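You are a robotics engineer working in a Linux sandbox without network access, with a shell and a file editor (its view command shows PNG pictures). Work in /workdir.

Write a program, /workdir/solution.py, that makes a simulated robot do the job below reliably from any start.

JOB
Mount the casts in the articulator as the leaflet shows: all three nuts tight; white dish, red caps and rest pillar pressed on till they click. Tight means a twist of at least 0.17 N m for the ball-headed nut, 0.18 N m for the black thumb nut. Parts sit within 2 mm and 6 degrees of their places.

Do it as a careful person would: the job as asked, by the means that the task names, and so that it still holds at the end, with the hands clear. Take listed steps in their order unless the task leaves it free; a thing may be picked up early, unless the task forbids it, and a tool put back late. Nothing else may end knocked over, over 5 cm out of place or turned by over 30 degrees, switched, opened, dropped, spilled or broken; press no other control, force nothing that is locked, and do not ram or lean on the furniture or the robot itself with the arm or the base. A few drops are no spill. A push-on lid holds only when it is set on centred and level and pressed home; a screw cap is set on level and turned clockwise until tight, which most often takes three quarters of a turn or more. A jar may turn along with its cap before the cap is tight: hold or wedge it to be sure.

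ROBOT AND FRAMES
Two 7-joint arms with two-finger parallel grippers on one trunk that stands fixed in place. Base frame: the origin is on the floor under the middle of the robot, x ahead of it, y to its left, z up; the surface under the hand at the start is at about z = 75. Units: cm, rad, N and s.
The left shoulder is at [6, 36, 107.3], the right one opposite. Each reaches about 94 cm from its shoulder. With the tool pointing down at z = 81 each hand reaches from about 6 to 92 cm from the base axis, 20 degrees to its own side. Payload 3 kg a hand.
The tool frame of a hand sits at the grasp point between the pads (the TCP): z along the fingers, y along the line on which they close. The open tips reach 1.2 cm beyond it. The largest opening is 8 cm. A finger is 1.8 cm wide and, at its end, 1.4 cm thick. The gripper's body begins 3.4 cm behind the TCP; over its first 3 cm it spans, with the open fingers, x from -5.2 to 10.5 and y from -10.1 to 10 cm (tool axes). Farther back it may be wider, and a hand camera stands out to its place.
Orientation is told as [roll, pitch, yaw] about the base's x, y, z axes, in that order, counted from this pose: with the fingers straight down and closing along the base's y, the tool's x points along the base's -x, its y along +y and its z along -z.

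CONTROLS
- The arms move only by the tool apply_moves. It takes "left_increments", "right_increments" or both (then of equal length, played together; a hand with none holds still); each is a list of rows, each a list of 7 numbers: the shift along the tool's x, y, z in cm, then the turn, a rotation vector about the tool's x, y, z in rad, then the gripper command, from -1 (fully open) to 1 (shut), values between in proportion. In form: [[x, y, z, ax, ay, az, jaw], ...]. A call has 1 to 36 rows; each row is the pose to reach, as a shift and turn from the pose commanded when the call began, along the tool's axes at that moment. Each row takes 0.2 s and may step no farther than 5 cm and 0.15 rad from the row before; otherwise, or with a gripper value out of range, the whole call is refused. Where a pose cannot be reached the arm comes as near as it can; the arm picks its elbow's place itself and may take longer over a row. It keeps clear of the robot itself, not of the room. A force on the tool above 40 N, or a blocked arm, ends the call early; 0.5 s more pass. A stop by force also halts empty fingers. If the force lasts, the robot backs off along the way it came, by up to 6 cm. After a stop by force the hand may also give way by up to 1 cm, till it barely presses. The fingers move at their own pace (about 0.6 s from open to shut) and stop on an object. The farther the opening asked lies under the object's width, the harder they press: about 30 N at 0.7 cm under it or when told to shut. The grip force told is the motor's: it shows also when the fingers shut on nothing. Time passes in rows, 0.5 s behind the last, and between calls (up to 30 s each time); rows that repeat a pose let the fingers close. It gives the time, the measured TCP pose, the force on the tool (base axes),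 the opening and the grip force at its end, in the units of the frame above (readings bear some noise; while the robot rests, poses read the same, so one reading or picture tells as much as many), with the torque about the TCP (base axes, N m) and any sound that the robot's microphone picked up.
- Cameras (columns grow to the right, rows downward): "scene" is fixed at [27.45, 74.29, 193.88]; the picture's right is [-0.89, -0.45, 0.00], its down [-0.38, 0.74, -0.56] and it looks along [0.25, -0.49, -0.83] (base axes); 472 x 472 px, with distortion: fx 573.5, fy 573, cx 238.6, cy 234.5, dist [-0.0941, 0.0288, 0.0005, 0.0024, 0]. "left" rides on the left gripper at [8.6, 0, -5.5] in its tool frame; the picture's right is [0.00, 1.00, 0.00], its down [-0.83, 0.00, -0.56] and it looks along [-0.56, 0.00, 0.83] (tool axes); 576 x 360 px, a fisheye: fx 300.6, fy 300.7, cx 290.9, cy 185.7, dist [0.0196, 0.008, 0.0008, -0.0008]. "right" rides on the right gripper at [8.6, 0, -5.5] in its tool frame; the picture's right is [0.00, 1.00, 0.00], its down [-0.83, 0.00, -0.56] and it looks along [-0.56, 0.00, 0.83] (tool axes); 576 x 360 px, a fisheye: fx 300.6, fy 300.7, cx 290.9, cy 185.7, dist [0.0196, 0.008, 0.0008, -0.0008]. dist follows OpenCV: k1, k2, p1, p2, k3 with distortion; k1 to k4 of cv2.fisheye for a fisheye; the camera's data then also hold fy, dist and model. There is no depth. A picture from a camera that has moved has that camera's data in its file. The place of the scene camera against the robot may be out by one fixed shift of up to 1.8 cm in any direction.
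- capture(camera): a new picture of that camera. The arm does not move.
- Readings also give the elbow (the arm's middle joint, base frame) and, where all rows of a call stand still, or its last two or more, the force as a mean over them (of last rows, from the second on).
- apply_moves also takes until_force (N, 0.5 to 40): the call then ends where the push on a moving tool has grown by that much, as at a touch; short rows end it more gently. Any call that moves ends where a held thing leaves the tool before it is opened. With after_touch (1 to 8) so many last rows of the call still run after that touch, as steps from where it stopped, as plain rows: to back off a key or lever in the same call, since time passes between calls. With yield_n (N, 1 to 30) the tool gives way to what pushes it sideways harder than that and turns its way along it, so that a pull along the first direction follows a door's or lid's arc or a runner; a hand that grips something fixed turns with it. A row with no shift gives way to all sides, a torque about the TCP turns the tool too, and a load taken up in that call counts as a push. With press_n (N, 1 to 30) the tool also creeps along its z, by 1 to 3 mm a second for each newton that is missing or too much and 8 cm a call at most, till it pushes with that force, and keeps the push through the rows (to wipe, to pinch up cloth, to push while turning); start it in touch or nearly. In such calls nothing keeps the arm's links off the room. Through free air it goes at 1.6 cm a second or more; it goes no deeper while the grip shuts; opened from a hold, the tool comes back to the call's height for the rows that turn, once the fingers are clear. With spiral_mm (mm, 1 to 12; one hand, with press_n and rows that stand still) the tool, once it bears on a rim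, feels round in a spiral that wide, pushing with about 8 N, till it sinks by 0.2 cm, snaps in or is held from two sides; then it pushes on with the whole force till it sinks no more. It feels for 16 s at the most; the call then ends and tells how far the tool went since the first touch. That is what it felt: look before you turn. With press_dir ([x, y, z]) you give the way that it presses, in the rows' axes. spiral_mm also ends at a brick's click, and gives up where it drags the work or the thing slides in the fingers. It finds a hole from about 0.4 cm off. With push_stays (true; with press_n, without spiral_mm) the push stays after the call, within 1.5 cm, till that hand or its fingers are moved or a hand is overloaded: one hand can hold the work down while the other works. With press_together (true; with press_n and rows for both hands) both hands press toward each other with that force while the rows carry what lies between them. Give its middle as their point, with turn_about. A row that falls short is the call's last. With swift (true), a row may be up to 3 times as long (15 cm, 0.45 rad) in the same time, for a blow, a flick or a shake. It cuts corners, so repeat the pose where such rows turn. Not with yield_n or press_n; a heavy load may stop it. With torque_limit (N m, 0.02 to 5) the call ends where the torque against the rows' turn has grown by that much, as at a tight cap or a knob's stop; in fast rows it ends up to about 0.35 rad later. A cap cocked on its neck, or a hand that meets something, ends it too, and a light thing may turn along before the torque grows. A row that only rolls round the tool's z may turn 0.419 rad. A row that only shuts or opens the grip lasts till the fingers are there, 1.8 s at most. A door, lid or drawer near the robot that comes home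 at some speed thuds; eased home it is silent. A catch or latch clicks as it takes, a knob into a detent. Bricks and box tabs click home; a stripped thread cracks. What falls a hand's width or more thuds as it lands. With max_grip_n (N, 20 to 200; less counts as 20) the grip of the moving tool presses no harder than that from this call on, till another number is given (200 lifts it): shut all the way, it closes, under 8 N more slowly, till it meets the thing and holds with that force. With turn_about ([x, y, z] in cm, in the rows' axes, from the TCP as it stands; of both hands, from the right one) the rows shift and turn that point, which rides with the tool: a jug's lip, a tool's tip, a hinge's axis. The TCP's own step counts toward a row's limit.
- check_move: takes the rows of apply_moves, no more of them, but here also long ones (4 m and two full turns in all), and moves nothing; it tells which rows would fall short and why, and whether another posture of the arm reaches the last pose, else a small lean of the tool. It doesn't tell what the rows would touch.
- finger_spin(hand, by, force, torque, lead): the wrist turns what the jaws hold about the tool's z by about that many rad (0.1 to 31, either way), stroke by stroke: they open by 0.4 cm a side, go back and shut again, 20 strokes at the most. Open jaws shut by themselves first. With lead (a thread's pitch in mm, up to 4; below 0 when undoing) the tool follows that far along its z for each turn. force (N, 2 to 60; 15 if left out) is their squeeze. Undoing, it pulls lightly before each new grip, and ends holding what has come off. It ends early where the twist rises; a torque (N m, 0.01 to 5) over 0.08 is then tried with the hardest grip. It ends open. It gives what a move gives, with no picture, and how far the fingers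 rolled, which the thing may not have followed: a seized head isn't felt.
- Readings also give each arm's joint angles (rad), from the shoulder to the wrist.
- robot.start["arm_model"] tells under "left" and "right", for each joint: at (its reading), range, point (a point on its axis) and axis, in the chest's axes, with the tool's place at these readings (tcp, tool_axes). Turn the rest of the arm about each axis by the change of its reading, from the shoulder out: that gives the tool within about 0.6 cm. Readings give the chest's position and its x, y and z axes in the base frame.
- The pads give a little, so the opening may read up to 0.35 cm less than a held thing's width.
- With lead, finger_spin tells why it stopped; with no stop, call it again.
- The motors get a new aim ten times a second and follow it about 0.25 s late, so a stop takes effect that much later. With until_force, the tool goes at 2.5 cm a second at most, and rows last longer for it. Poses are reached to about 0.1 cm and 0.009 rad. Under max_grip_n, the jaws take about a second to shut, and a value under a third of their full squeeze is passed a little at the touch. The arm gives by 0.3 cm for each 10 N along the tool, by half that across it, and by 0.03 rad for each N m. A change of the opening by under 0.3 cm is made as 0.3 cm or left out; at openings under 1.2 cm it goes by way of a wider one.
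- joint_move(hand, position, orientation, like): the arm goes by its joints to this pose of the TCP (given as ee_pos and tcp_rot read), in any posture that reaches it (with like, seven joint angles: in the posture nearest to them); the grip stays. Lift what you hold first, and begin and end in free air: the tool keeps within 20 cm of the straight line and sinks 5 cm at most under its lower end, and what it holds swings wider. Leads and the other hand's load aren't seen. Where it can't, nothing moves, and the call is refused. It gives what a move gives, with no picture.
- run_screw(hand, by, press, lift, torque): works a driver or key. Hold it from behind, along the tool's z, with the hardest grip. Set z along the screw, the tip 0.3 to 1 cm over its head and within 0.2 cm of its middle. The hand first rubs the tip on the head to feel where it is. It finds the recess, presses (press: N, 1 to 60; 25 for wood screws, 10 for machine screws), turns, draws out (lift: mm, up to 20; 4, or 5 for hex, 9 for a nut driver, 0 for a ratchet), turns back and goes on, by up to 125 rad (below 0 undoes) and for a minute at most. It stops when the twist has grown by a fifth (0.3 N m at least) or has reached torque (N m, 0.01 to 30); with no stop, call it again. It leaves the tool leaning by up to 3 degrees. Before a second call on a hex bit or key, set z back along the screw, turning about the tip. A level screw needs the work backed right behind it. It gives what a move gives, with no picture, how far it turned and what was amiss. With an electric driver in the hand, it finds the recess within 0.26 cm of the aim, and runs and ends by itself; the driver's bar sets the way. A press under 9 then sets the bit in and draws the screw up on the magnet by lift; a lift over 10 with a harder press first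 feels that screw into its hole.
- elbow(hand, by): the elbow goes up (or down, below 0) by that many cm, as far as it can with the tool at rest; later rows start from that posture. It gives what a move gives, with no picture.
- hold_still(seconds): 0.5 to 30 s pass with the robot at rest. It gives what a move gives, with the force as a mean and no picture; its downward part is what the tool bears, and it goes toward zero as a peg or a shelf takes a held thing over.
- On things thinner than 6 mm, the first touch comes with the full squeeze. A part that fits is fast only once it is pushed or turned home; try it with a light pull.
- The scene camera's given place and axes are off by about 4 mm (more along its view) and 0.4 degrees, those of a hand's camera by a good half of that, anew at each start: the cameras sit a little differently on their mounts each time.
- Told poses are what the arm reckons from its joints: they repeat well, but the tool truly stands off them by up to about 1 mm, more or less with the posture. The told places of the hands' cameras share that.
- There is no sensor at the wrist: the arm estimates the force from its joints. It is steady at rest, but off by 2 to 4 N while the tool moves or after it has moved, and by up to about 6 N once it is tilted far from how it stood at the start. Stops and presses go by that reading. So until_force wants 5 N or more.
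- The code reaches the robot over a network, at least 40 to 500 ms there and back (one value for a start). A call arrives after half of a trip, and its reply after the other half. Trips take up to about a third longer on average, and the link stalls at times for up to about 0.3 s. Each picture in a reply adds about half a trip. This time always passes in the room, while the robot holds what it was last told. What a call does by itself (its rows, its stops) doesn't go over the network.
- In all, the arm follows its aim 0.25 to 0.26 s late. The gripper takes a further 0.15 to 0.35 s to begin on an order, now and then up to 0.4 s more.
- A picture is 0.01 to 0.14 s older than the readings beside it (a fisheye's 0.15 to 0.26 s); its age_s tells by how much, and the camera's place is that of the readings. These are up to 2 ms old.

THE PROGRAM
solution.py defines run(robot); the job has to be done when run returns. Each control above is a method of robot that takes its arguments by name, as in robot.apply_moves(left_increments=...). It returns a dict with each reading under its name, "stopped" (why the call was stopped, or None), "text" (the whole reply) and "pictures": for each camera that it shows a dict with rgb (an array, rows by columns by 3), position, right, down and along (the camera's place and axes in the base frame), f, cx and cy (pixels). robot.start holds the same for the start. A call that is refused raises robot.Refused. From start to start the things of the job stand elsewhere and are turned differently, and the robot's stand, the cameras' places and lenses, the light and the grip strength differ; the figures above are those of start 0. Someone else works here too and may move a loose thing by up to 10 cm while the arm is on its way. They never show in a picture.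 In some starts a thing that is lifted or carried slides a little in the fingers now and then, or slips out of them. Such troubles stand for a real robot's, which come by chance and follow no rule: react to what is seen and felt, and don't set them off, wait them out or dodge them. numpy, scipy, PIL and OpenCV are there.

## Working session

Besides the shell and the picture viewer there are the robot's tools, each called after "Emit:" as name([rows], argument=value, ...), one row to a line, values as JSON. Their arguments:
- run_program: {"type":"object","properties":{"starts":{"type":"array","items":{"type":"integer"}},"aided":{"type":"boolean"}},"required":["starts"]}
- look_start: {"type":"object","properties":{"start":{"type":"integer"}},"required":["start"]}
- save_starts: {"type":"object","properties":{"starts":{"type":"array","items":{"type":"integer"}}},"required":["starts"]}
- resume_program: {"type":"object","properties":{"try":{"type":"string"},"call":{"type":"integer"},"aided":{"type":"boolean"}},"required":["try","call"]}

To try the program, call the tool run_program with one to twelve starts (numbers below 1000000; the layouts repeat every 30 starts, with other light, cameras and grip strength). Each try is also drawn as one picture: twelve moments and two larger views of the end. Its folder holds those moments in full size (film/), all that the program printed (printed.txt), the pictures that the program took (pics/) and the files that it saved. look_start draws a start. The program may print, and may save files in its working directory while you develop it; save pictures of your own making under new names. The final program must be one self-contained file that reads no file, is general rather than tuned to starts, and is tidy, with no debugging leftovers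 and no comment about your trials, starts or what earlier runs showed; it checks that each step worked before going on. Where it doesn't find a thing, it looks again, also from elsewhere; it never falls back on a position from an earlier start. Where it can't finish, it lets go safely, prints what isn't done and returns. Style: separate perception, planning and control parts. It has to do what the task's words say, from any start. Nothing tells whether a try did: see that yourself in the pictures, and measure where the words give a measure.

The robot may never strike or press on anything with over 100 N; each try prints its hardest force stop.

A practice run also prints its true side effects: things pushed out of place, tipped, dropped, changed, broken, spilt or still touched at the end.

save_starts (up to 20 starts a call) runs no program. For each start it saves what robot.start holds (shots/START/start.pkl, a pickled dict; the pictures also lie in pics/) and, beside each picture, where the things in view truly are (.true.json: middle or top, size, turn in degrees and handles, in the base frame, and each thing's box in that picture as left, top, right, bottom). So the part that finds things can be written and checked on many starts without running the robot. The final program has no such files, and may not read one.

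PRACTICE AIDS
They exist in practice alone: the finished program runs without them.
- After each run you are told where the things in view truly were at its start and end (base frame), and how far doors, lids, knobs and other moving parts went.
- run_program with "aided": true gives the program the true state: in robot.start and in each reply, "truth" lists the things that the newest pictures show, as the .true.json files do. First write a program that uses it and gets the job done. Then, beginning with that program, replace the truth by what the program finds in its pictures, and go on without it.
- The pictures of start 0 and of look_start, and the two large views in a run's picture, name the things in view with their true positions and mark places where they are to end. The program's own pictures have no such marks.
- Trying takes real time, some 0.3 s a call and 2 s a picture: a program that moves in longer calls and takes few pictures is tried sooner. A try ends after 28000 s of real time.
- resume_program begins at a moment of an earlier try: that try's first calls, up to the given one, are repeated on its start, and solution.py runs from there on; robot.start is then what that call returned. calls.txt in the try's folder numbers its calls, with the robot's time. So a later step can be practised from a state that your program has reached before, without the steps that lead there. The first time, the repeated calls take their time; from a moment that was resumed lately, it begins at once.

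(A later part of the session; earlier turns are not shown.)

Emit:
run_program(starts=[8,9,10,11,13,14,16,17], aided=true)

```text
start 8: the program ran to its end; ended at 347 s after 159 calls; force stops 0; side effects: none; picture: runs/020_start8/film.png
truly, at the start (base frame, cm): lower articulator frame middle [70.4, -1.8, 76.5], turned -82.0 degrees; square post middle [77.5, 33.0, 80.2], turned -90.0 degrees; square post middle [77.5, 26.5, 80.2], turned -90.0 degrees; cross brace middle [77.5, 18.5, 77.0], turned -90.0 degrees; blue mounting plate middle [49.5, 10.6, 76.5], turned -60.0 degrees; yellow mounted cast middle [67.7, 24.0, 77.6], turned -90.0 degrees; red wax bite middle [66.3, 45.2, 75.5], turned -56.0 degrees; blue mounted cast middle [56.3, 37.1, 77.9], turned -38.0 degrees; orange mounting plate middle [50.7, -3.6, 76.4], turned 34.0 degrees; upper articulator frame middle [67.7, -20.3, 77.3], turned 154.0 degrees; incisal pin middle [77.5, -40.5, 82.1], turned -90.0 degrees; ball-headed nut middle [65.1, -36.1, 77.2], turned 29.0 degrees; ball-headed nut middle [93.9, -37.1, 76.4], turned 100.0 degrees; black thumb nut middle [79.9, -31.3, 76.4], turned 165.0 degrees; white incisal dish middle [65.1, -42.1, 76.5], turned -160.0 degrees; red joint cap middle [51.9, -19.0, 76.5], turned 38.0 degrees
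truly, at the end (base frame, cm): lower articulator frame middle [63.0, 0.1, 76.5], turned -82.0 degrees; square post middle [77.5, 33.0, 80.2], turned -90.0 degrees; square post middle [73.3, 18.4, 76.6], turned 35.0 degrees; cross brace middle [77.5, 18.5, 77.0], turned -90.0 degrees; blue mounting plate middle [49.5, 10.6, 76.4], turned -60.0 degrees; yellow mounted cast middle [67.7, 24.0, 77.6], turned -90.0 degrees; red wax bite middle [66.3, 45.2, 75.5], turned -56.0 degrees; blue mounted cast middle [56.3, 37.1, 77.9], turned -38.0 degrees; orange mounting plate middle [50.7, -3.6, 76.4], turned 34.0 degrees; upper articulator frame middle [67.7, -20.3, 77.3], turned 154.0 degrees; incisal pin middle [77.5, -40.5, 82.1], turned -90.0 degrees; ball-headed nut middle [71.2, -38.4, 77.2], turned 31.0 degrees; ball-headed nut middle [93.9, -37.1, 76.4], turned 100.0 degrees; black thumb nut middle [79.9, -31.3, 76.4], turned 165.0 degrees; white incisal dish middle [57.1, -0.7, 77.3], turned 78.0 degrees; red joint cap middle [51.9, -19.0, 76.5], turned 38.0 degrees
Trying again: the post has slipped out of the fingers.
Trying again: the hands had no room to move the post.
Trying again: the hands had no room to move the post.
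Trying again: the hands had no room to move the post.
Trying again: the hands had no room to move the post.
Trying again: the hands had no room to move the post.
Trying again: the hands had no room to move the post.
Trying again: the hands had no room to move the post.
Stopped: the hands had no room to move the post. Not done: post, post, brace, ball-headed nut, ball-headed nut, blue plate, yellow cast, wax bite, blue cast, orange plate, upper frame, pin, thumb nut, red cap, red cap, rest pillar.

start 9: the program ran to its end; ended at 1555 s after 556 calls; force stops 0; side effects: none; picture: runs/020_start9/film.png
truly, at the start (base frame, cm): lower articulator frame middle [65.3, -2.9, 76.5], turned -84.0 degrees; square post middle [70.7, 32.5, 80.2], turned -90.0 degrees; square post middle [70.7, 26.0, 80.2], turned -90.0 degrees; cross brace middle [70.6, 18.0, 77.0], turned -90.0 degrees; blue mounting plate middle [53.4, 19.8, 76.6], turned -90.0 degrees; yellow mounted cast middle [60.9, 23.5, 77.6], turned -90.0 degrees; red wax bite middle [46.0, -9.4, 75.5], turned 127.0 degrees; blue mounted cast middle [49.1, 0.2, 77.1], turned 36.0 degrees; orange mounting plate middle [52.4, 37.0, 77.2], turned 65.0 degrees; upper articulator frame middle [84.1, -38.7, 76.3], turned 113.0 degrees; incisal pin middle [72.5, -40.5, 82.1], turned -90.0 degrees; ball-headed nut middle [41.6, -39.0, 76.4], turned 100.0 degrees; ball-headed nut middle [41.4, -32.6, 76.4], turned 138.0 degrees; black thumb nut middle [55.1, -43.1, 76.4], turned 69.0 degrees; white incisal dish middle [47.3, -41.1, 76.5], turned 106.0 degrees; red joint cap middle [68.7, -51.6, 75.7], turned 177.0 degrees
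truly, at the end (base frame, cm): lower articulator frame middle [63.0, 0.0, 76.5], turned -84.0 degrees; square post middle [69.3, -4.0, 81.0], turned 1.0 degrees; square post middle [68.3, 5.2, 81.0], turned -88.0 degrees; cross brace middle [68.8, 0.7, 84.0], turned -84.0 degrees; blue mounting plate middle [63.2, 0.0, 77.4], turned -84.0 degrees; yellow mounted cast middle [62.9, 0.1, 79.4], turned -85.0 degrees; red wax bite middle [62.7, 0.0, 81.4], turned -86.0 degrees; blue mounted cast middle [63.0, 0.1, 83.7], turned -87.0 degrees; orange mounting plate middle [63.2, 0.1, 86.7], turned -177.0 degrees; upper articulator frame middle [62.9, 0.1, 87.3], turned -85.0 degrees; incisal pin middle [57.0, -0.5, 84.1], turned -29.0 degrees; ball-headed nut middle [69.3, -4.0, 85.8], turned -73.0 degrees; ball-headed nut middle [68.3, 5.2, 85.8], turned -47.0 degrees; black thumb nut middle [63.2, 0.1, 87.9], turned -116.0 degrees; white incisal dish middle [57.1, -0.6, 77.3], turned -42.0 degrees; red joint cap middle [69.2, -3.9, 88.0], turned 164.0 degrees
The casts are mounted.

start 10: the program ran to its end; ended at 1856 s after 651 calls; force stops 0; side effects: none; picture: runs/020_start10/film.png
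truly, at the start (base frame, cm): lower articulator frame middle [65.7, 9.4, 76.5], turned -80.0 degrees; square post middle [72.3, 46.9, 80.2], turned -89.0 degrees; square post middle [72.4, 40.4, 80.2], turned -89.0 degrees; cross brace middle [72.5, 32.4, 77.0], turned -89.0 degrees; blue mounting plate middle [86.4, 41.7, 75.8], turned 97.0 degrees; yellow mounted cast middle [62.7, 37.8, 77.6], turned -89.0 degrees; red wax bite middle [65.3, 49.4, 76.3], turned -39.0 degrees; blue mounted cast middle [43.3, 43.7, 77.6], turned -149.0 degrees; orange mounting plate middle [52.4, 26.0, 77.2], turned 106.0 degrees; upper articulator frame middle [67.2, -10.7, 77.3], turned -46.0 degrees; incisal pin middle [72.5, -30.5, 82.1], turned -90.0 degrees; ball-headed nut middle [71.9, -23.9, 77.2], turned 24.0 degrees; ball-headed nut middle [45.9, -13.2, 77.2], turned -136.0 degrees; black thumb nut middle [63.9, -34.0, 76.4], turned 161.0 degrees; white incisal dish middle [49.2, -39.1, 75.7], turned 55.0 degrees; red joint cap middle [69.0, -42.4, 75.7], turned -145.0 degrees
truly, at the end (base frame, cm): lower articulator frame middle [58.0, 6.0, 76.5], turned -80.0 degrees; square post middle [64.5, 2.5, 81.0], turned -84.0 degrees; square post middle [62.9, 11.5, 81.0], turned 6.0 degrees; cross brace middle [63.7, 7.1, 84.0], turned -80.0 degrees; blue mounting plate middle [58.2, 6.0, 77.4], turned 100.0 degrees; yellow mounted cast middle [58.0, 6.0, 79.4], turned -79.0 degrees; red wax bite middle [57.7, 6.0, 81.4], turned -79.0 degrees; blue mounted cast middle [57.9, 6.0, 83.7], turned -78.0 degrees; orange mounting plate middle [58.1, 6.0, 86.7], turned -168.0 degrees; upper articulator frame middle [57.9, 6.0, 87.3], turned -80.0 degrees; incisal pin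 middle [52.0, 4.9, 84.1], turned -174.0 degrees; ball-headed nut middle [64.5, 2.5, 85.8], turned 132.0 degrees; ball-headed nut middle [62.9, 11.5, 85.8], turned -55.0 degrees; black thumb nut middle [58.1, 6.0, 87.9], turned 173.0 degrees; white incisal dish middle [52.1, 5.0, 77.3], turned -2.0 degrees; red joint cap middle [64.5, 2.5, 88.0], turned 146.0 degrees
Trying again: the left arm stopped on its way (stopped in row 6 (left hand): the held thing left the tool; the commanded pose is now the measured one).
Trying again: the ball-headed nut has slipped out of the fingers.
Trying again: the orange plate has slipped out of the fingers.
The casts are mounted.

start 11: the program ran to its end; ended at 1835 s after 867 calls; force stops 0; side effects: none; picture: runs/020_start11/film.png
truly, at the start (base frame, cm): lower articulator frame middle [61.4, -1.2, 76.5], turned -96.0 degrees; square post middle [65.7, 32.1, 80.2], turned -88.0 degrees; square post middle [65.9, 25.6, 80.2], turned -88.0 degrees; cross brace middle [66.2, 17.6, 77.0], turned -88.0 degrees; blue mounting plate middle [74.9, 43.9, 75.8], turned 130.0 degrees; yellow mounted cast middle [56.3, 22.9, 77.6], turned -88.0 degrees; red wax bite middle [47.7, 11.9, 76.3], turned -145.0 degrees; blue mounted cast middle [54.9, 32.5, 77.9], turned 30.0 degrees; orange mounting plate middle [37.6, 11.8, 77.1], turned 120.0 degrees; upper articulator frame middle [63.0, -19.7, 77.1], turned 179.0 degrees; incisal pin middle [66.5, -40.4, 82.1], turned -94.0 degrees; ball-headed nut middle [40.8, -20.9, 77.2], turned 7.0 degrees; ball-headed nut middle [54.1, -41.5, 77.2], turned 22.0 degrees; black thumb nut middle [46.2, -10.2, 75.6], turned 160.0 degrees; white incisal dish middle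 [38.4, -30.8, 76.2], turned -23.0 degrees; red joint cap middle [50.4, 1.5, 75.7], turned -2.0 degrees
truly, at the end (base frame, cm): lower articulator frame middle [61.4, -1.2, 76.5], turned -96.0 degrees; square post middle [66.7, -6.4, 81.0], turned -11.0 degrees; square post middle [67.8, 2.7, 81.0], turned -11.0 degrees; cross brace middle [67.3, -1.8, 84.0], turned -96.0 degrees; blue mounting plate middle [61.7, -1.2, 77.4], turned 84.0 degrees; yellow mounted cast middle [61.5, -1.2, 79.4], turned -96.0 degrees; red wax bite middle [61.3, -1.2, 81.4], turned -96.0 degrees; blue mounted cast middle [61.5, -1.1, 83.7], turned -97.0 degrees; orange mounting plate middle [61.7, -1.1, 86.7], turned -97.0 degrees; upper articulator frame middle [63.0, -6.5, 82.0], turned 168.0 degrees; incisal pin middle [66.4, -40.4, 82.1], turned -94.0 degrees; ball-headed nut middle [67.8, 2.7, 85.8], turned 76.0 degrees; ball-headed nut middle [66.7, -6.4, 85.8], turned -165.0 degrees; black thumb nut middle [46.2, -10.2, 75.6], turned 160.0 degrees; white incisal dish middle [55.5, -0.5, 77.3], turned -22.0 degrees; red joint cap middle [50.4, 1.5, 75.7], turned -2.0 degrees
Trying again: the upper frame has slipped out of the fingers.
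Trying again: the upper frame is not where it was.
Trying again: the upper frame is not where it was.
Trying again: the upper frame is not where it was.
Trying again: the upper frame is not where it was.
Trying again: the upper frame is not where it was.
Trying again: the upper frame is not where it was.
Trying again: the upper frame is not where it was.
Stopped: the upper frame is not where it was. Not done: upper frame, pin, thumb nut, red cap, red cap, rest pillar.

start 13: the program ran to its end; ended at 850 s after 304 calls; force stops 0; side effects: none; picture: runs/020_start13/film.png
truly, at the start (base frame, cm): lower articulator frame middle [69.9, 7.4, 76.5], turned -98.0 degrees; square post middle [76.8, 42.0, 80.2], turned -92.0 degrees; square post middle [76.6, 35.5, 80.2], turned -92.0 degrees; cross brace middle [76.3, 27.5, 77.0], turned -92.0 degrees; blue mounting plate middle [94.0, 39.4, 75.8], turned -89.0 degrees; yellow mounted cast middle [66.8, 33.4, 77.6], turned -92.0 degrees; red wax bite middle [66.1, 50.4, 75.9], turned 107.0 degrees; blue mounted cast middle [49.9, 43.8, 77.9], turned 99.0 degrees; orange mounting plate middle [64.1, 22.1, 77.2], turned -177.0 degrees; upper articulator frame middle [73.0, -10.6, 77.4], turned 69.0 degrees; incisal pin middle [77.5, -30.5, 82.1], turned -90.0 degrees; ball-headed nut middle [67.1, -41.7, 76.4], turned -29.0 degrees; ball-headed nut middle [79.9, -26.4, 77.2], turned -1.0 degrees; black thumb nut middle [51.0, -27.5, 76.5], turned 116.0 degrees; white incisal dish middle [86.9, -31.7, 75.7], turned -160.0 degrees; red joint cap middle [60.5, -33.7, 76.5], turned 103.0 degrees
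truly, at the end (base frame, cm): lower articulator frame middle [59.1, 4.1, 76.5], turned -99.0 degrees; square post middle [64.2, -1.4, 81.0], turned -14.0 degrees; square post middle [65.6, 7.7, 81.0], turned -13.0 degrees; cross brace middle [64.9, 3.2, 84.0], turned -98.0 degrees; blue mounting plate middle [94.0, 39.4, 75.8], turned -89.0 degrees; yellow mounted cast middle [66.8, 33.4, 77.6], turned -92.0 degrees; red wax bite middle [66.1, 50.4, 75.9], turned 107.0 degrees; blue mounted cast middle [49.9, 43.8, 77.9], turned 99.0 degrees; orange mounting plate middle [64.1, 22.1, 77.2], turned -177.0 degrees; upper articulator frame middle [73.0, -10.6, 77.4], turned 69.0 degrees; incisal pin middle [77.5, -30.5, 82.1], turned -90.0 degrees; ball-headed nut middle [64.2, -1.4, 85.8], turned 161.0 degrees; ball-headed nut middle [65.6, 7.7, 85.8], turned 96.0 degrees; black thumb nut middle [51.0, -27.5, 76.4], turned 116.0 degrees; white incisal dish middle [53.2, 5.0, 77.3], turned 17.0 degrees; red joint cap middle [60.5, -33.7, 76.5], turned 103.0 degrees
Trying again: the hands had no room to move the blue plate.
Trying again: the hands had no room to move the blue plate.
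Trying again: the hands had no room to move the blue plate.
Trying again: the hands had no room to move the blue plate.
Trying again: the hands had no room to move the blue plate.
Trying again: the hands had no room to move the blue plate.
Trying again: the hands had no room to move the blue plate.
Trying again: the hands had no room to move the blue plate.
Stopped: the hands had no room to move the blue plate. Not done: blue plate, yellow cast, wax bite, blue cast, orange plate, upper frame, pin, thumb nut, red cap, red cap, rest pillar.

start 14: the program ran to its end; ended at 1674 s after 731 calls; force stops 0; side effects: none; picture: runs/020_start14/film.png
truly, at the start (base frame, cm): lower articulator frame middle [70.2, -1.6, 76.5], turned -99.0 degrees; square post middle [78.3, 35.4, 80.2], turned -93.0 degrees; square post middle [77.9, 28.9, 80.2], turned -93.0 degrees; cross brace middle [77.4, 21.0, 77.0], turned -93.0 degrees; blue mounting plate middle [60.0, 22.4, 76.6], turned 99.0 degrees; yellow mounted cast middle [68.0, 27.0, 77.6], turned -93.0 degrees; red wax bite middle [49.0, 17.2, 76.3], turned 57.0 degrees; blue mounted cast middle [76.7, 51.9, 77.1], turned 168.0 degrees; orange mounting plate middle [60.7, 42.4, 77.0], turned 90.0 degrees; upper articulator frame middle [53.9, 3.0, 76.0], turned -3.0 degrees; incisal pin middle [77.5, -35.5, 82.1], turned -90.0 degrees; ball-headed nut middle [84.5, -5.5, 76.4], turned 75.0 degrees; ball-headed nut middle [78.8, -21.1, 77.2], turned -81.0 degrees; black thumb nut middle [61.5, -46.6, 75.6], turned -67.0 degrees; white incisal dish middle [51.3, -39.2, 76.5], turned 171.0 degrees; red joint cap middle [57.9, -17.6, 76.5], turned 45.0 degrees
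truly, at the end (base frame, cm): lower articulator frame middle [62.0, 1.0, 76.5], turned -99.0 degrees; square post middle [67.1, -4.4, 81.0], turned -104.0 degrees; square post middle [68.5, 4.6, 81.0], turned -104.0 degrees; cross brace middle [67.9, 0.1, 84.0], turned -99.0 degrees; blue mounting plate middle [62.3, 1.0, 77.4], turned 83.0 degrees; yellow mounted cast middle [62.0, 1.1, 79.4], turned -99.0 degrees; red wax bite middle [61.7, 1.1, 81.4], turned -99.0 degrees; blue mounted cast middle [61.9, 1.1, 83.7], turned -100.0 degrees; orange mounting plate middle [62.1, 1.1, 86.7], turned 170.0 degrees; upper articulator frame middle [61.9, 1.1, 87.3], turned -99.0 degrees; incisal pin middle [56.1, 2.0, 84.1], turned -89.0 degrees; ball-headed nut middle [68.5, 4.6, 85.8], turned 125.0 degrees; ball-headed nut middle [67.1, -4.4, 85.8], turned 83.0 degrees; black thumb nut middle [62.2, 1.1, 87.9], turned -13.0 degrees; white incisal dish middle [56.2, 2.0, 77.3], turned 139.0 degrees; red joint cap middle [67.0, -4.4, 88.0], turned -147.0 degrees
Trying again: the white dish has slipped out of the fingers.
Trying again: the post has slipped out of the fingers.
Trying again: the brace has slipped out of the fingers.
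Trying again: the hands had no room to move the brace.
Trying again: the right arm stopped on its way (stopped in row 10 (right hand): the held thing left the tool; the commanded pose is now the measured one).
Trying again: the fingers met something over the ball-headed nut.
Trying again: the fingers met something over the ball-headed nut.
Trying again: the fingers met something over the ball-headed nut.
Trying again: the wax bite has slipped out of the fingers.
Trying again: the hands had no room to move the wax bite.
Trying again: the hands had no room to move the wax bite.
Trying again: the left arm stopped on its way (stopped in row 6 (left hand): the held thing left the tool; the commanded pose is now the measured one).
The casts are mounted.

start 16: the program ran to its end; ended at 1578 s after 629 calls; force stops 0; side effects: none; picture: runs/020_start16/film.png
truly, at the start (base frame, cm): lower articulator frame middle [51.9, -1.8, 76.5], turned -98.0 degrees; square post middle [55.4, 36.3, 80.2], turned -91.0 degrees; square post middle [55.3, 29.8, 80.2], turned -91.0 degrees; cross brace middle [55.2, 21.8, 77.0], turned -91.0 degrees; blue mounting plate middle [72.9, 32.1, 75.8], turned 176.0 degrees; yellow mounted cast middle [45.5, 27.5, 77.6], turned -91.0 degrees; red wax bite middle [34.1, 39.0, 76.3], turned 82.0 degrees; blue mounted cast middle [48.1, 42.7, 77.7], turned 49.0 degrees; orange mounting plate middle [30.5, -1.3, 76.4], turned -39.0 degrees; upper articulator frame middle [50.6, -29.6, 77.4], turned -102.0 degrees; incisal pin middle [57.5, -40.5, 82.1], turned -90.0 degrees; ball-headed nut middle [32.2, -16.0, 76.9], turned -57.0 degrees; ball-headed nut middle [26.0, -14.3, 76.4], turned 106.0 degrees; black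 thumb nut middle [56.1, -12.4, 75.6], turned 0.0 degrees; white incisal dish middle [48.8, -41.4, 76.5], turned -109.0 degrees; red joint cap middle [27.2, -32.0, 75.7], turned 171.0 degrees
truly, at the end (base frame, cm): lower articulator frame middle [51.9, -1.8, 76.5], turned -98.0 degrees; square post middle [57.0, -7.2, 81.0], turned -13.0 degrees; square post middle [58.3, 1.9, 81.0], turned -102.0 degrees; cross brace middle [57.7, -2.6, 84.0], turned -98.0 degrees; blue mounting plate middle [52.1, -1.8, 77.4], turned -100.0 degrees; yellow mounted cast middle [51.8, -1.8, 79.4], turned -100.0 degrees; red wax bite middle [51.6, -1.8, 81.4], turned -100.0 degrees; blue mounted cast middle [51.8, -1.8, 83.7], turned -100.0 degrees; orange mounting plate middle [52.0, -1.9, 86.7], turned -8.0 degrees; upper articulator frame middle [51.7, -1.8, 87.3], turned -98.0 degrees; incisal pin middle [45.8, -0.9, 84.1], turned -135.0 degrees; ball-headed nut middle [58.3, 1.9, 85.8], turned 21.0 degrees; ball-headed nut middle [57.0, -7.2, 85.8], turned -128.0 degrees; black thumb nut middle [52.0, -1.9, 87.9], turned 16.0 degrees; white incisal dish middle [46.0, -0.9, 77.3], turned -68.0 degrees; red joint cap middle [58.2, 1.9, 87.9], turned 150.0 degrees
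Trying again: the blue plate has slipped out of the fingers.
Trying again: the left arm stopped on its way (stopped in row 6 (left hand): the held thing left the tool; the commanded pose is now the measured one).
Trying again: the left arm stopped on its way (stopped in row 7 (left hand): the held thing left the tool; the commanded pose is now the measured one).
Trying again: the rest pillar has slipped out of the fingers.
The casts are mounted.

start 17: the program ran to its end; ended at 1779 s after 695 calls; force stops 0; side effects: none; picture: runs/020_start17/film.png
truly, at the start (base frame, cm): lower articulator frame middle [72.2, -3.2, 76.5], turned -80.0 degrees; square post middle [76.6, 31.2, 80.2], turned -89.0 degrees; square post middle [76.7, 24.7, 80.2], turned -89.0 degrees; cross brace middle [76.9, 16.7, 77.0], turned -89.0 degrees; blue mounting plate middle [70.3, 34.6, 76.6], turned 41.0 degrees; yellow mounted cast middle [67.0, 22.0, 77.6], turned -89.0 degrees; red wax bite middle [51.3, 30.6, 76.3], turned -44.0 degrees; blue mounted cast middle [55.4, 16.6, 77.9], turned 106.0 degrees; orange mounting plate middle [61.6, 35.5, 77.2], turned 94.0 degrees; upper articulator frame middle [67.3, -22.5, 77.7], turned 95.0 degrees; incisal pin middle [77.4, -40.3, 82.1], turned -90.0 degrees; ball-headed nut middle [48.6, -24.8, 76.9], turned -133.0 degrees; ball-headed nut middle [55.6, -19.4, 77.2], turned -26.0 degrees; black thumb nut middle [60.1, 1.0, 75.6], turned 152.0 degrees; white incisal dish middle [52.1, -9.9, 75.7], turned -147.0 degrees; red joint cap middle [61.8, -51.4, 75.7], turned 17.0 degrees
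truly, at the end (base frame, cm): lower articulator frame middle [61.9, -0.1, 76.5], turned -91.0 degrees; square post middle [67.7, -4.7, 81.0], turned -5.0 degrees; square post middle [67.8, 4.5, 81.0], turned -4.0 degrees; cross brace middle [67.7, -0.1, 84.0], turned -91.0 degrees; blue mounting plate middle [62.1, -0.1, 77.4], turned -1.0 degrees; yellow mounted cast middle [61.8, -0.1, 79.4], turned -92.0 degrees; red wax bite middle [61.6, -0.1, 81.4], turned -92.0 degrees; blue mounted cast middle [61.8, -0.1, 83.7], turned -92.0 degrees; orange mounting plate middle [62.0, -0.1, 86.7], turned 179.0 degrees; upper articulator frame middle [61.8, 0.0, 87.3], turned -91.0 degrees; incisal pin middle [55.8, 0.0, 84.1], turned -77.0 degrees; ball-headed nut middle [67.6, -4.7, 85.8], turned -93.0 degrees; ball-headed nut middle [67.8, 4.5, 85.8], turned -55.0 degrees; black thumb nut middle [62.0, -0.1, 87.9], turned -34.0 degrees; white incisal dish middle [55.9, 0.0, 77.3], turned 38.0 degrees; red joint cap middle [67.6, -4.7, 88.0], turned -6.0 degrees
Trying again: the left arm stopped on its way (stopped in row 5 (left hand): the held thing left the tool; the commanded pose is now the measured one).
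Trying again: the right arm stopped on its way (stopped in row 11 (right hand): the held thing left the tool; the commanded pose is now the measured one).
Trying again: the fingers met something over the rest pillar.
Trying again: the fingers met something over the rest pillar.
The casts are mounted.
```

```bash
cd /workdir; ls; ls dev; wc -l src/*; cat dev/options.txt; python3 dev/sm.py 020 | head -80
```

```text
__pycache__
dev
pics
runs
shots
solution.py
src
start0
view
base.py
build.sh
cam.py
drops.py
ed.py
err_left.pkl
errs.pkl
hooks.py
ikfit.py
leaf.py
lg.sh
lib.py
meas1.py
meas2.py
meas3.py
meas4.py
meas5.py
mont.py
options.txt
p1.py
p10.py
p11.py
p12.py
p13.py
p14.py
p15.py
p16.py
p17.py
p18.py
p2.py
p3.py
p4.py
p5.py
p6.py
p7.py
p8.py
p9.py
recorder.py
sm.py
t1.py
t10.py
t11.py
t12.py
t13.py
t14.py
t2.py
t3.py
t4.py
t5.py
t6.py
t7.py
t8.py
t9.py
truth.py
x_back.py
x_phys.py
x_survey.py
    15 src/00_head.py
   285 src/10_geometry.py
   253 src/20_parts.py
   276 src/30_camera.py
   155 src/35_desk.py
   355 src/40_finder.py
   230 src/50_kinematics.py
   364 src/55_plan.py
   175 src/60_arm.py
   159 src/70_lookout.py
   291 src/80_handler.py
   197 src/90_job.py
  2755 total
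dropmap {(61.44, 17.68, 106.3): {'post': [1]}, (54.92, 36.04, 103.28): {'ball-headed nut': [1], 'orange plate': [1]}, (49.91, 16.63, 106.59): {'upper frame': [1], 'red cap': [1]}, (58.23, 31.6, 102.98): {'yellow cast': [1], 'thumb nut': [1]}, (51.74, 32.69, 106.5): {'wax bite': [1], 'brace': [1], 'white dish': [1]}, (62.54, 27.26, 105.76): {'blue cast': [1], 'rest pillar': [0, 1], 'blue plate': [1]}}
020_start10 [650 3627s scene['rest pil 0.00 0,0'] scene[] way:upper frame stop |0@97 snap |1@120 |2@142 |3@163 |4@184 STOP196(stopped in row 6 (left hand): the held thing left the t) 
  !!196 'left arm stopped on its way (stopped in row 6 (left hand): held thing left tool; commanded pose is now measur
 s12.5 s12.5 T9.02 |5@238 
  !!249 'ball-headed nut has slipped out of fingers')
 s12.5 s12.5 s12.5 s9.09 T0.04 |6@291 |7@313 |8@334 |9@355 |10@376 
  !!390 'orange plate has slipped out of fingers')
 |11@414 |12@436 |13@457 JJ s12.5 s12.5 T9.43 T0.84 |14@513 stop J stop J snap |15@570 snap |16@593 stop JJ snap p27 |17@636 |finished@650
020_start11 [866 3059s scene[] |0@40 JJJ snap |1@68 |2@90 |3@111 |4@132 J s12.5 s12.5 T9.56 |5@167 s12.5 s12.5 T9.67 |6@201 |7@223 |8@244 |9@265 |10@286 |11@308 
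  !!322 'upper frame has slipped out of fingers')
 lowfind329:0.04 lowfind329:0.08 lowfind333:0.06 lowfind333:0.07 
  !!333 'upper frame is not where it was')
 lowfind359:0.07 lowfind385:0.07 lowfind411:0.07 lowfind415:0.05 lowfind415:0.05 lowfind419:0.05 lowfind419:0.05 
  !!419 'upper frame is not where it was')
 lowfind445:0.06 JJ lowfind474:0.07 lowfind500:0.07 lowfind504:0.05 lowfind504:0.05 lowfind508:0.05 lowfind508:0.05 
  !!508 'upper frame is not where it was')
 lowfind534:0.06 lowfind560:0.07 JJ lowfind589:0.07 lowfind593:0.05 lowfind593:0.05 lowfind597:0.05 lowfind597:0.05 
  !!597 'upper frame is not where it was')
 lowfind623:0.08 JJ lowfind652:0.07 lowfind678:0.07 lowfind682:0.05 lowfind682:0.05 lowfind686:0.05 lowfind686:0.05 
  !!686 'upper frame is not where it was')
 lowfind712:0.06 lowfind738:0.07 JJJ lowfind768:0.07 lowfind772:0.05 lowfind772:0.07 lowfind776:0.05 lowfind776:0.05 
  !!776 'upper frame is not where it was')
 lowfind802:0.06 lowfind828:0.07 JJJ lowfind858:0.07 lowfind862:0.05 lowfind862:0.05 lowfind866:0.05 lowfind866:0.05 
  !!866 'upper frame is not where it was')

020_start13 [303 1471s scene[] |0@56 snap |1@79 |2@101 |3@122 |4@143 stop JJJJ s12.5 s12.5 T9.9 |5@199 J s12.5 s12.5 T9.43 |6@236 stop J 
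  !!247 'hands had no room to move blue plate')
 
  !!255 'hands had no room to move blue plate')
 
  !!263 'hands had no room to move blue plate')
 
  !!271 'hands had no room to move blue plate')
 
  !!279 'hands had no room to move blue plate')
 
  !!287 'hands had no room to move blue plate')
 
  !!295 'hands had no room to move blue plate')
 
  !!303 'hands had no room to move blue plate')

020_start14 [730 3400s scene['rest pil 0.22 82,-44 t82'] way:upper frame stop |0@70 
  !!85 'white dish has slipped out of fingers')
 JJ snap |1@114 
  !!126 'post has slipped out of fingers')
 |2@152 |3@173 
  !!187 'brace has slipped out of fingers')
 
  !!203 'hands had no room to move brace')
 |4@228 stop STOP241(stopped in row 10 (right hand): the held thing left the) 
  !!241 'right arm stopped on its way (stopped in row 10 (right hand): held thing left tool; commanded pose is now mea
 s12.5 s12.5 T9.91 |5@281 
  !!291 'fingers met something over ball-headed nut')
 
  !!301 'fingers met something over ball-headed nut')
 
  !!311 'fingers met something over ball-headed nut')
 s12.5 s12.5 T9.43 |6@344 spiral spiral |7@376 |8@397 
  !!412 'wax bite has slipped out of fingers')
 
  !!424 'hands had no room to move wax bite')
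 
  !!432 'hands had no room to move wax bite')
 |9@453 STOP465(stopped in row 6 (left hand): the held thing left the t) 
  !!465 'left arm stopped on its way (stopped in row 6 (left hand): held thing left tool; commanded pose is now measur
 |10@493 |11@514 |12@536 |13@557 s12.5 s12.5 T9.37 T0.94 |14@610 snap p27 |15@634 snap |16@657 stop lowfind661:0.26 stop JJ p27 snap p30 |17@716 |finished@730
020_start16 [628 3208s scene[] way:thumb nut stop |0@55 snap |1@79 |2@101 |3@122 |4@143 s12.5 s12.5 s12.5 s12.5 T0.52 |5@182 J s12.5 s12.5 T11.9 |6@218 thud 
  !!232 'blue plate has slipped out of fingers')
 |7@256 |8@281 |9@302 STOP314(stopped in row 6 (left hand): the held thing left the t) 
  !!314 'left arm stopped on its way (stopped in row 6 (left hand): held thing left tool; commanded pose is now measur
 STOP333(stopped in row 7 (left hand): the held thing left the t) 
  !!333 'left arm stopped on its way (stopped in row 7 (left hand): held thing left tool; commanded pose is now measur
 |10@361 |11@382 |12@404 |13@425 s12.5 s12.5 T9.29 T0.38 |14@477 snap |15@500 snap |16@523 stop 
  !!552 'rest pillar has slipped out of fingers')
 stop JJJJ snap |17@614 |finished@628
020_start17 [694 3586s scene[] way:thumb nut stop JJ |0@73 snap |1@96 |2@117 |3@138 |4@159 JJ STOP174(stopped in row 5 (left hand): the held thing left the t) 
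  !!174 'left arm stopped on its way (stopped in row 5 (left hand): held thing left tool; commanded pose is now measur
 JJ stop JJJJJ s12.5 s12.5 s12.5 s12.5 T0.7 |5@254 stop s12.5 s12.5 s12.5 s12.5 T0.87 |6@307 |7@329 |8@350 |9@371 |10@392 |11@413 |12@435 STOP447(stopped in row 11 (right hand): the held thing left the) thud 
  !!447 'right arm stopped on its way (stopped in row 11 (right hand): held thing left tool; commanded pose is now mea
 stop lowfind454:0.08 lowfind454:0.16 lowfind458:0.04 stop |13@494 s12.5 s12.5 T9.16 T0.38 |14@548 snap |15@571 snap |16@594 stop JJ 
```

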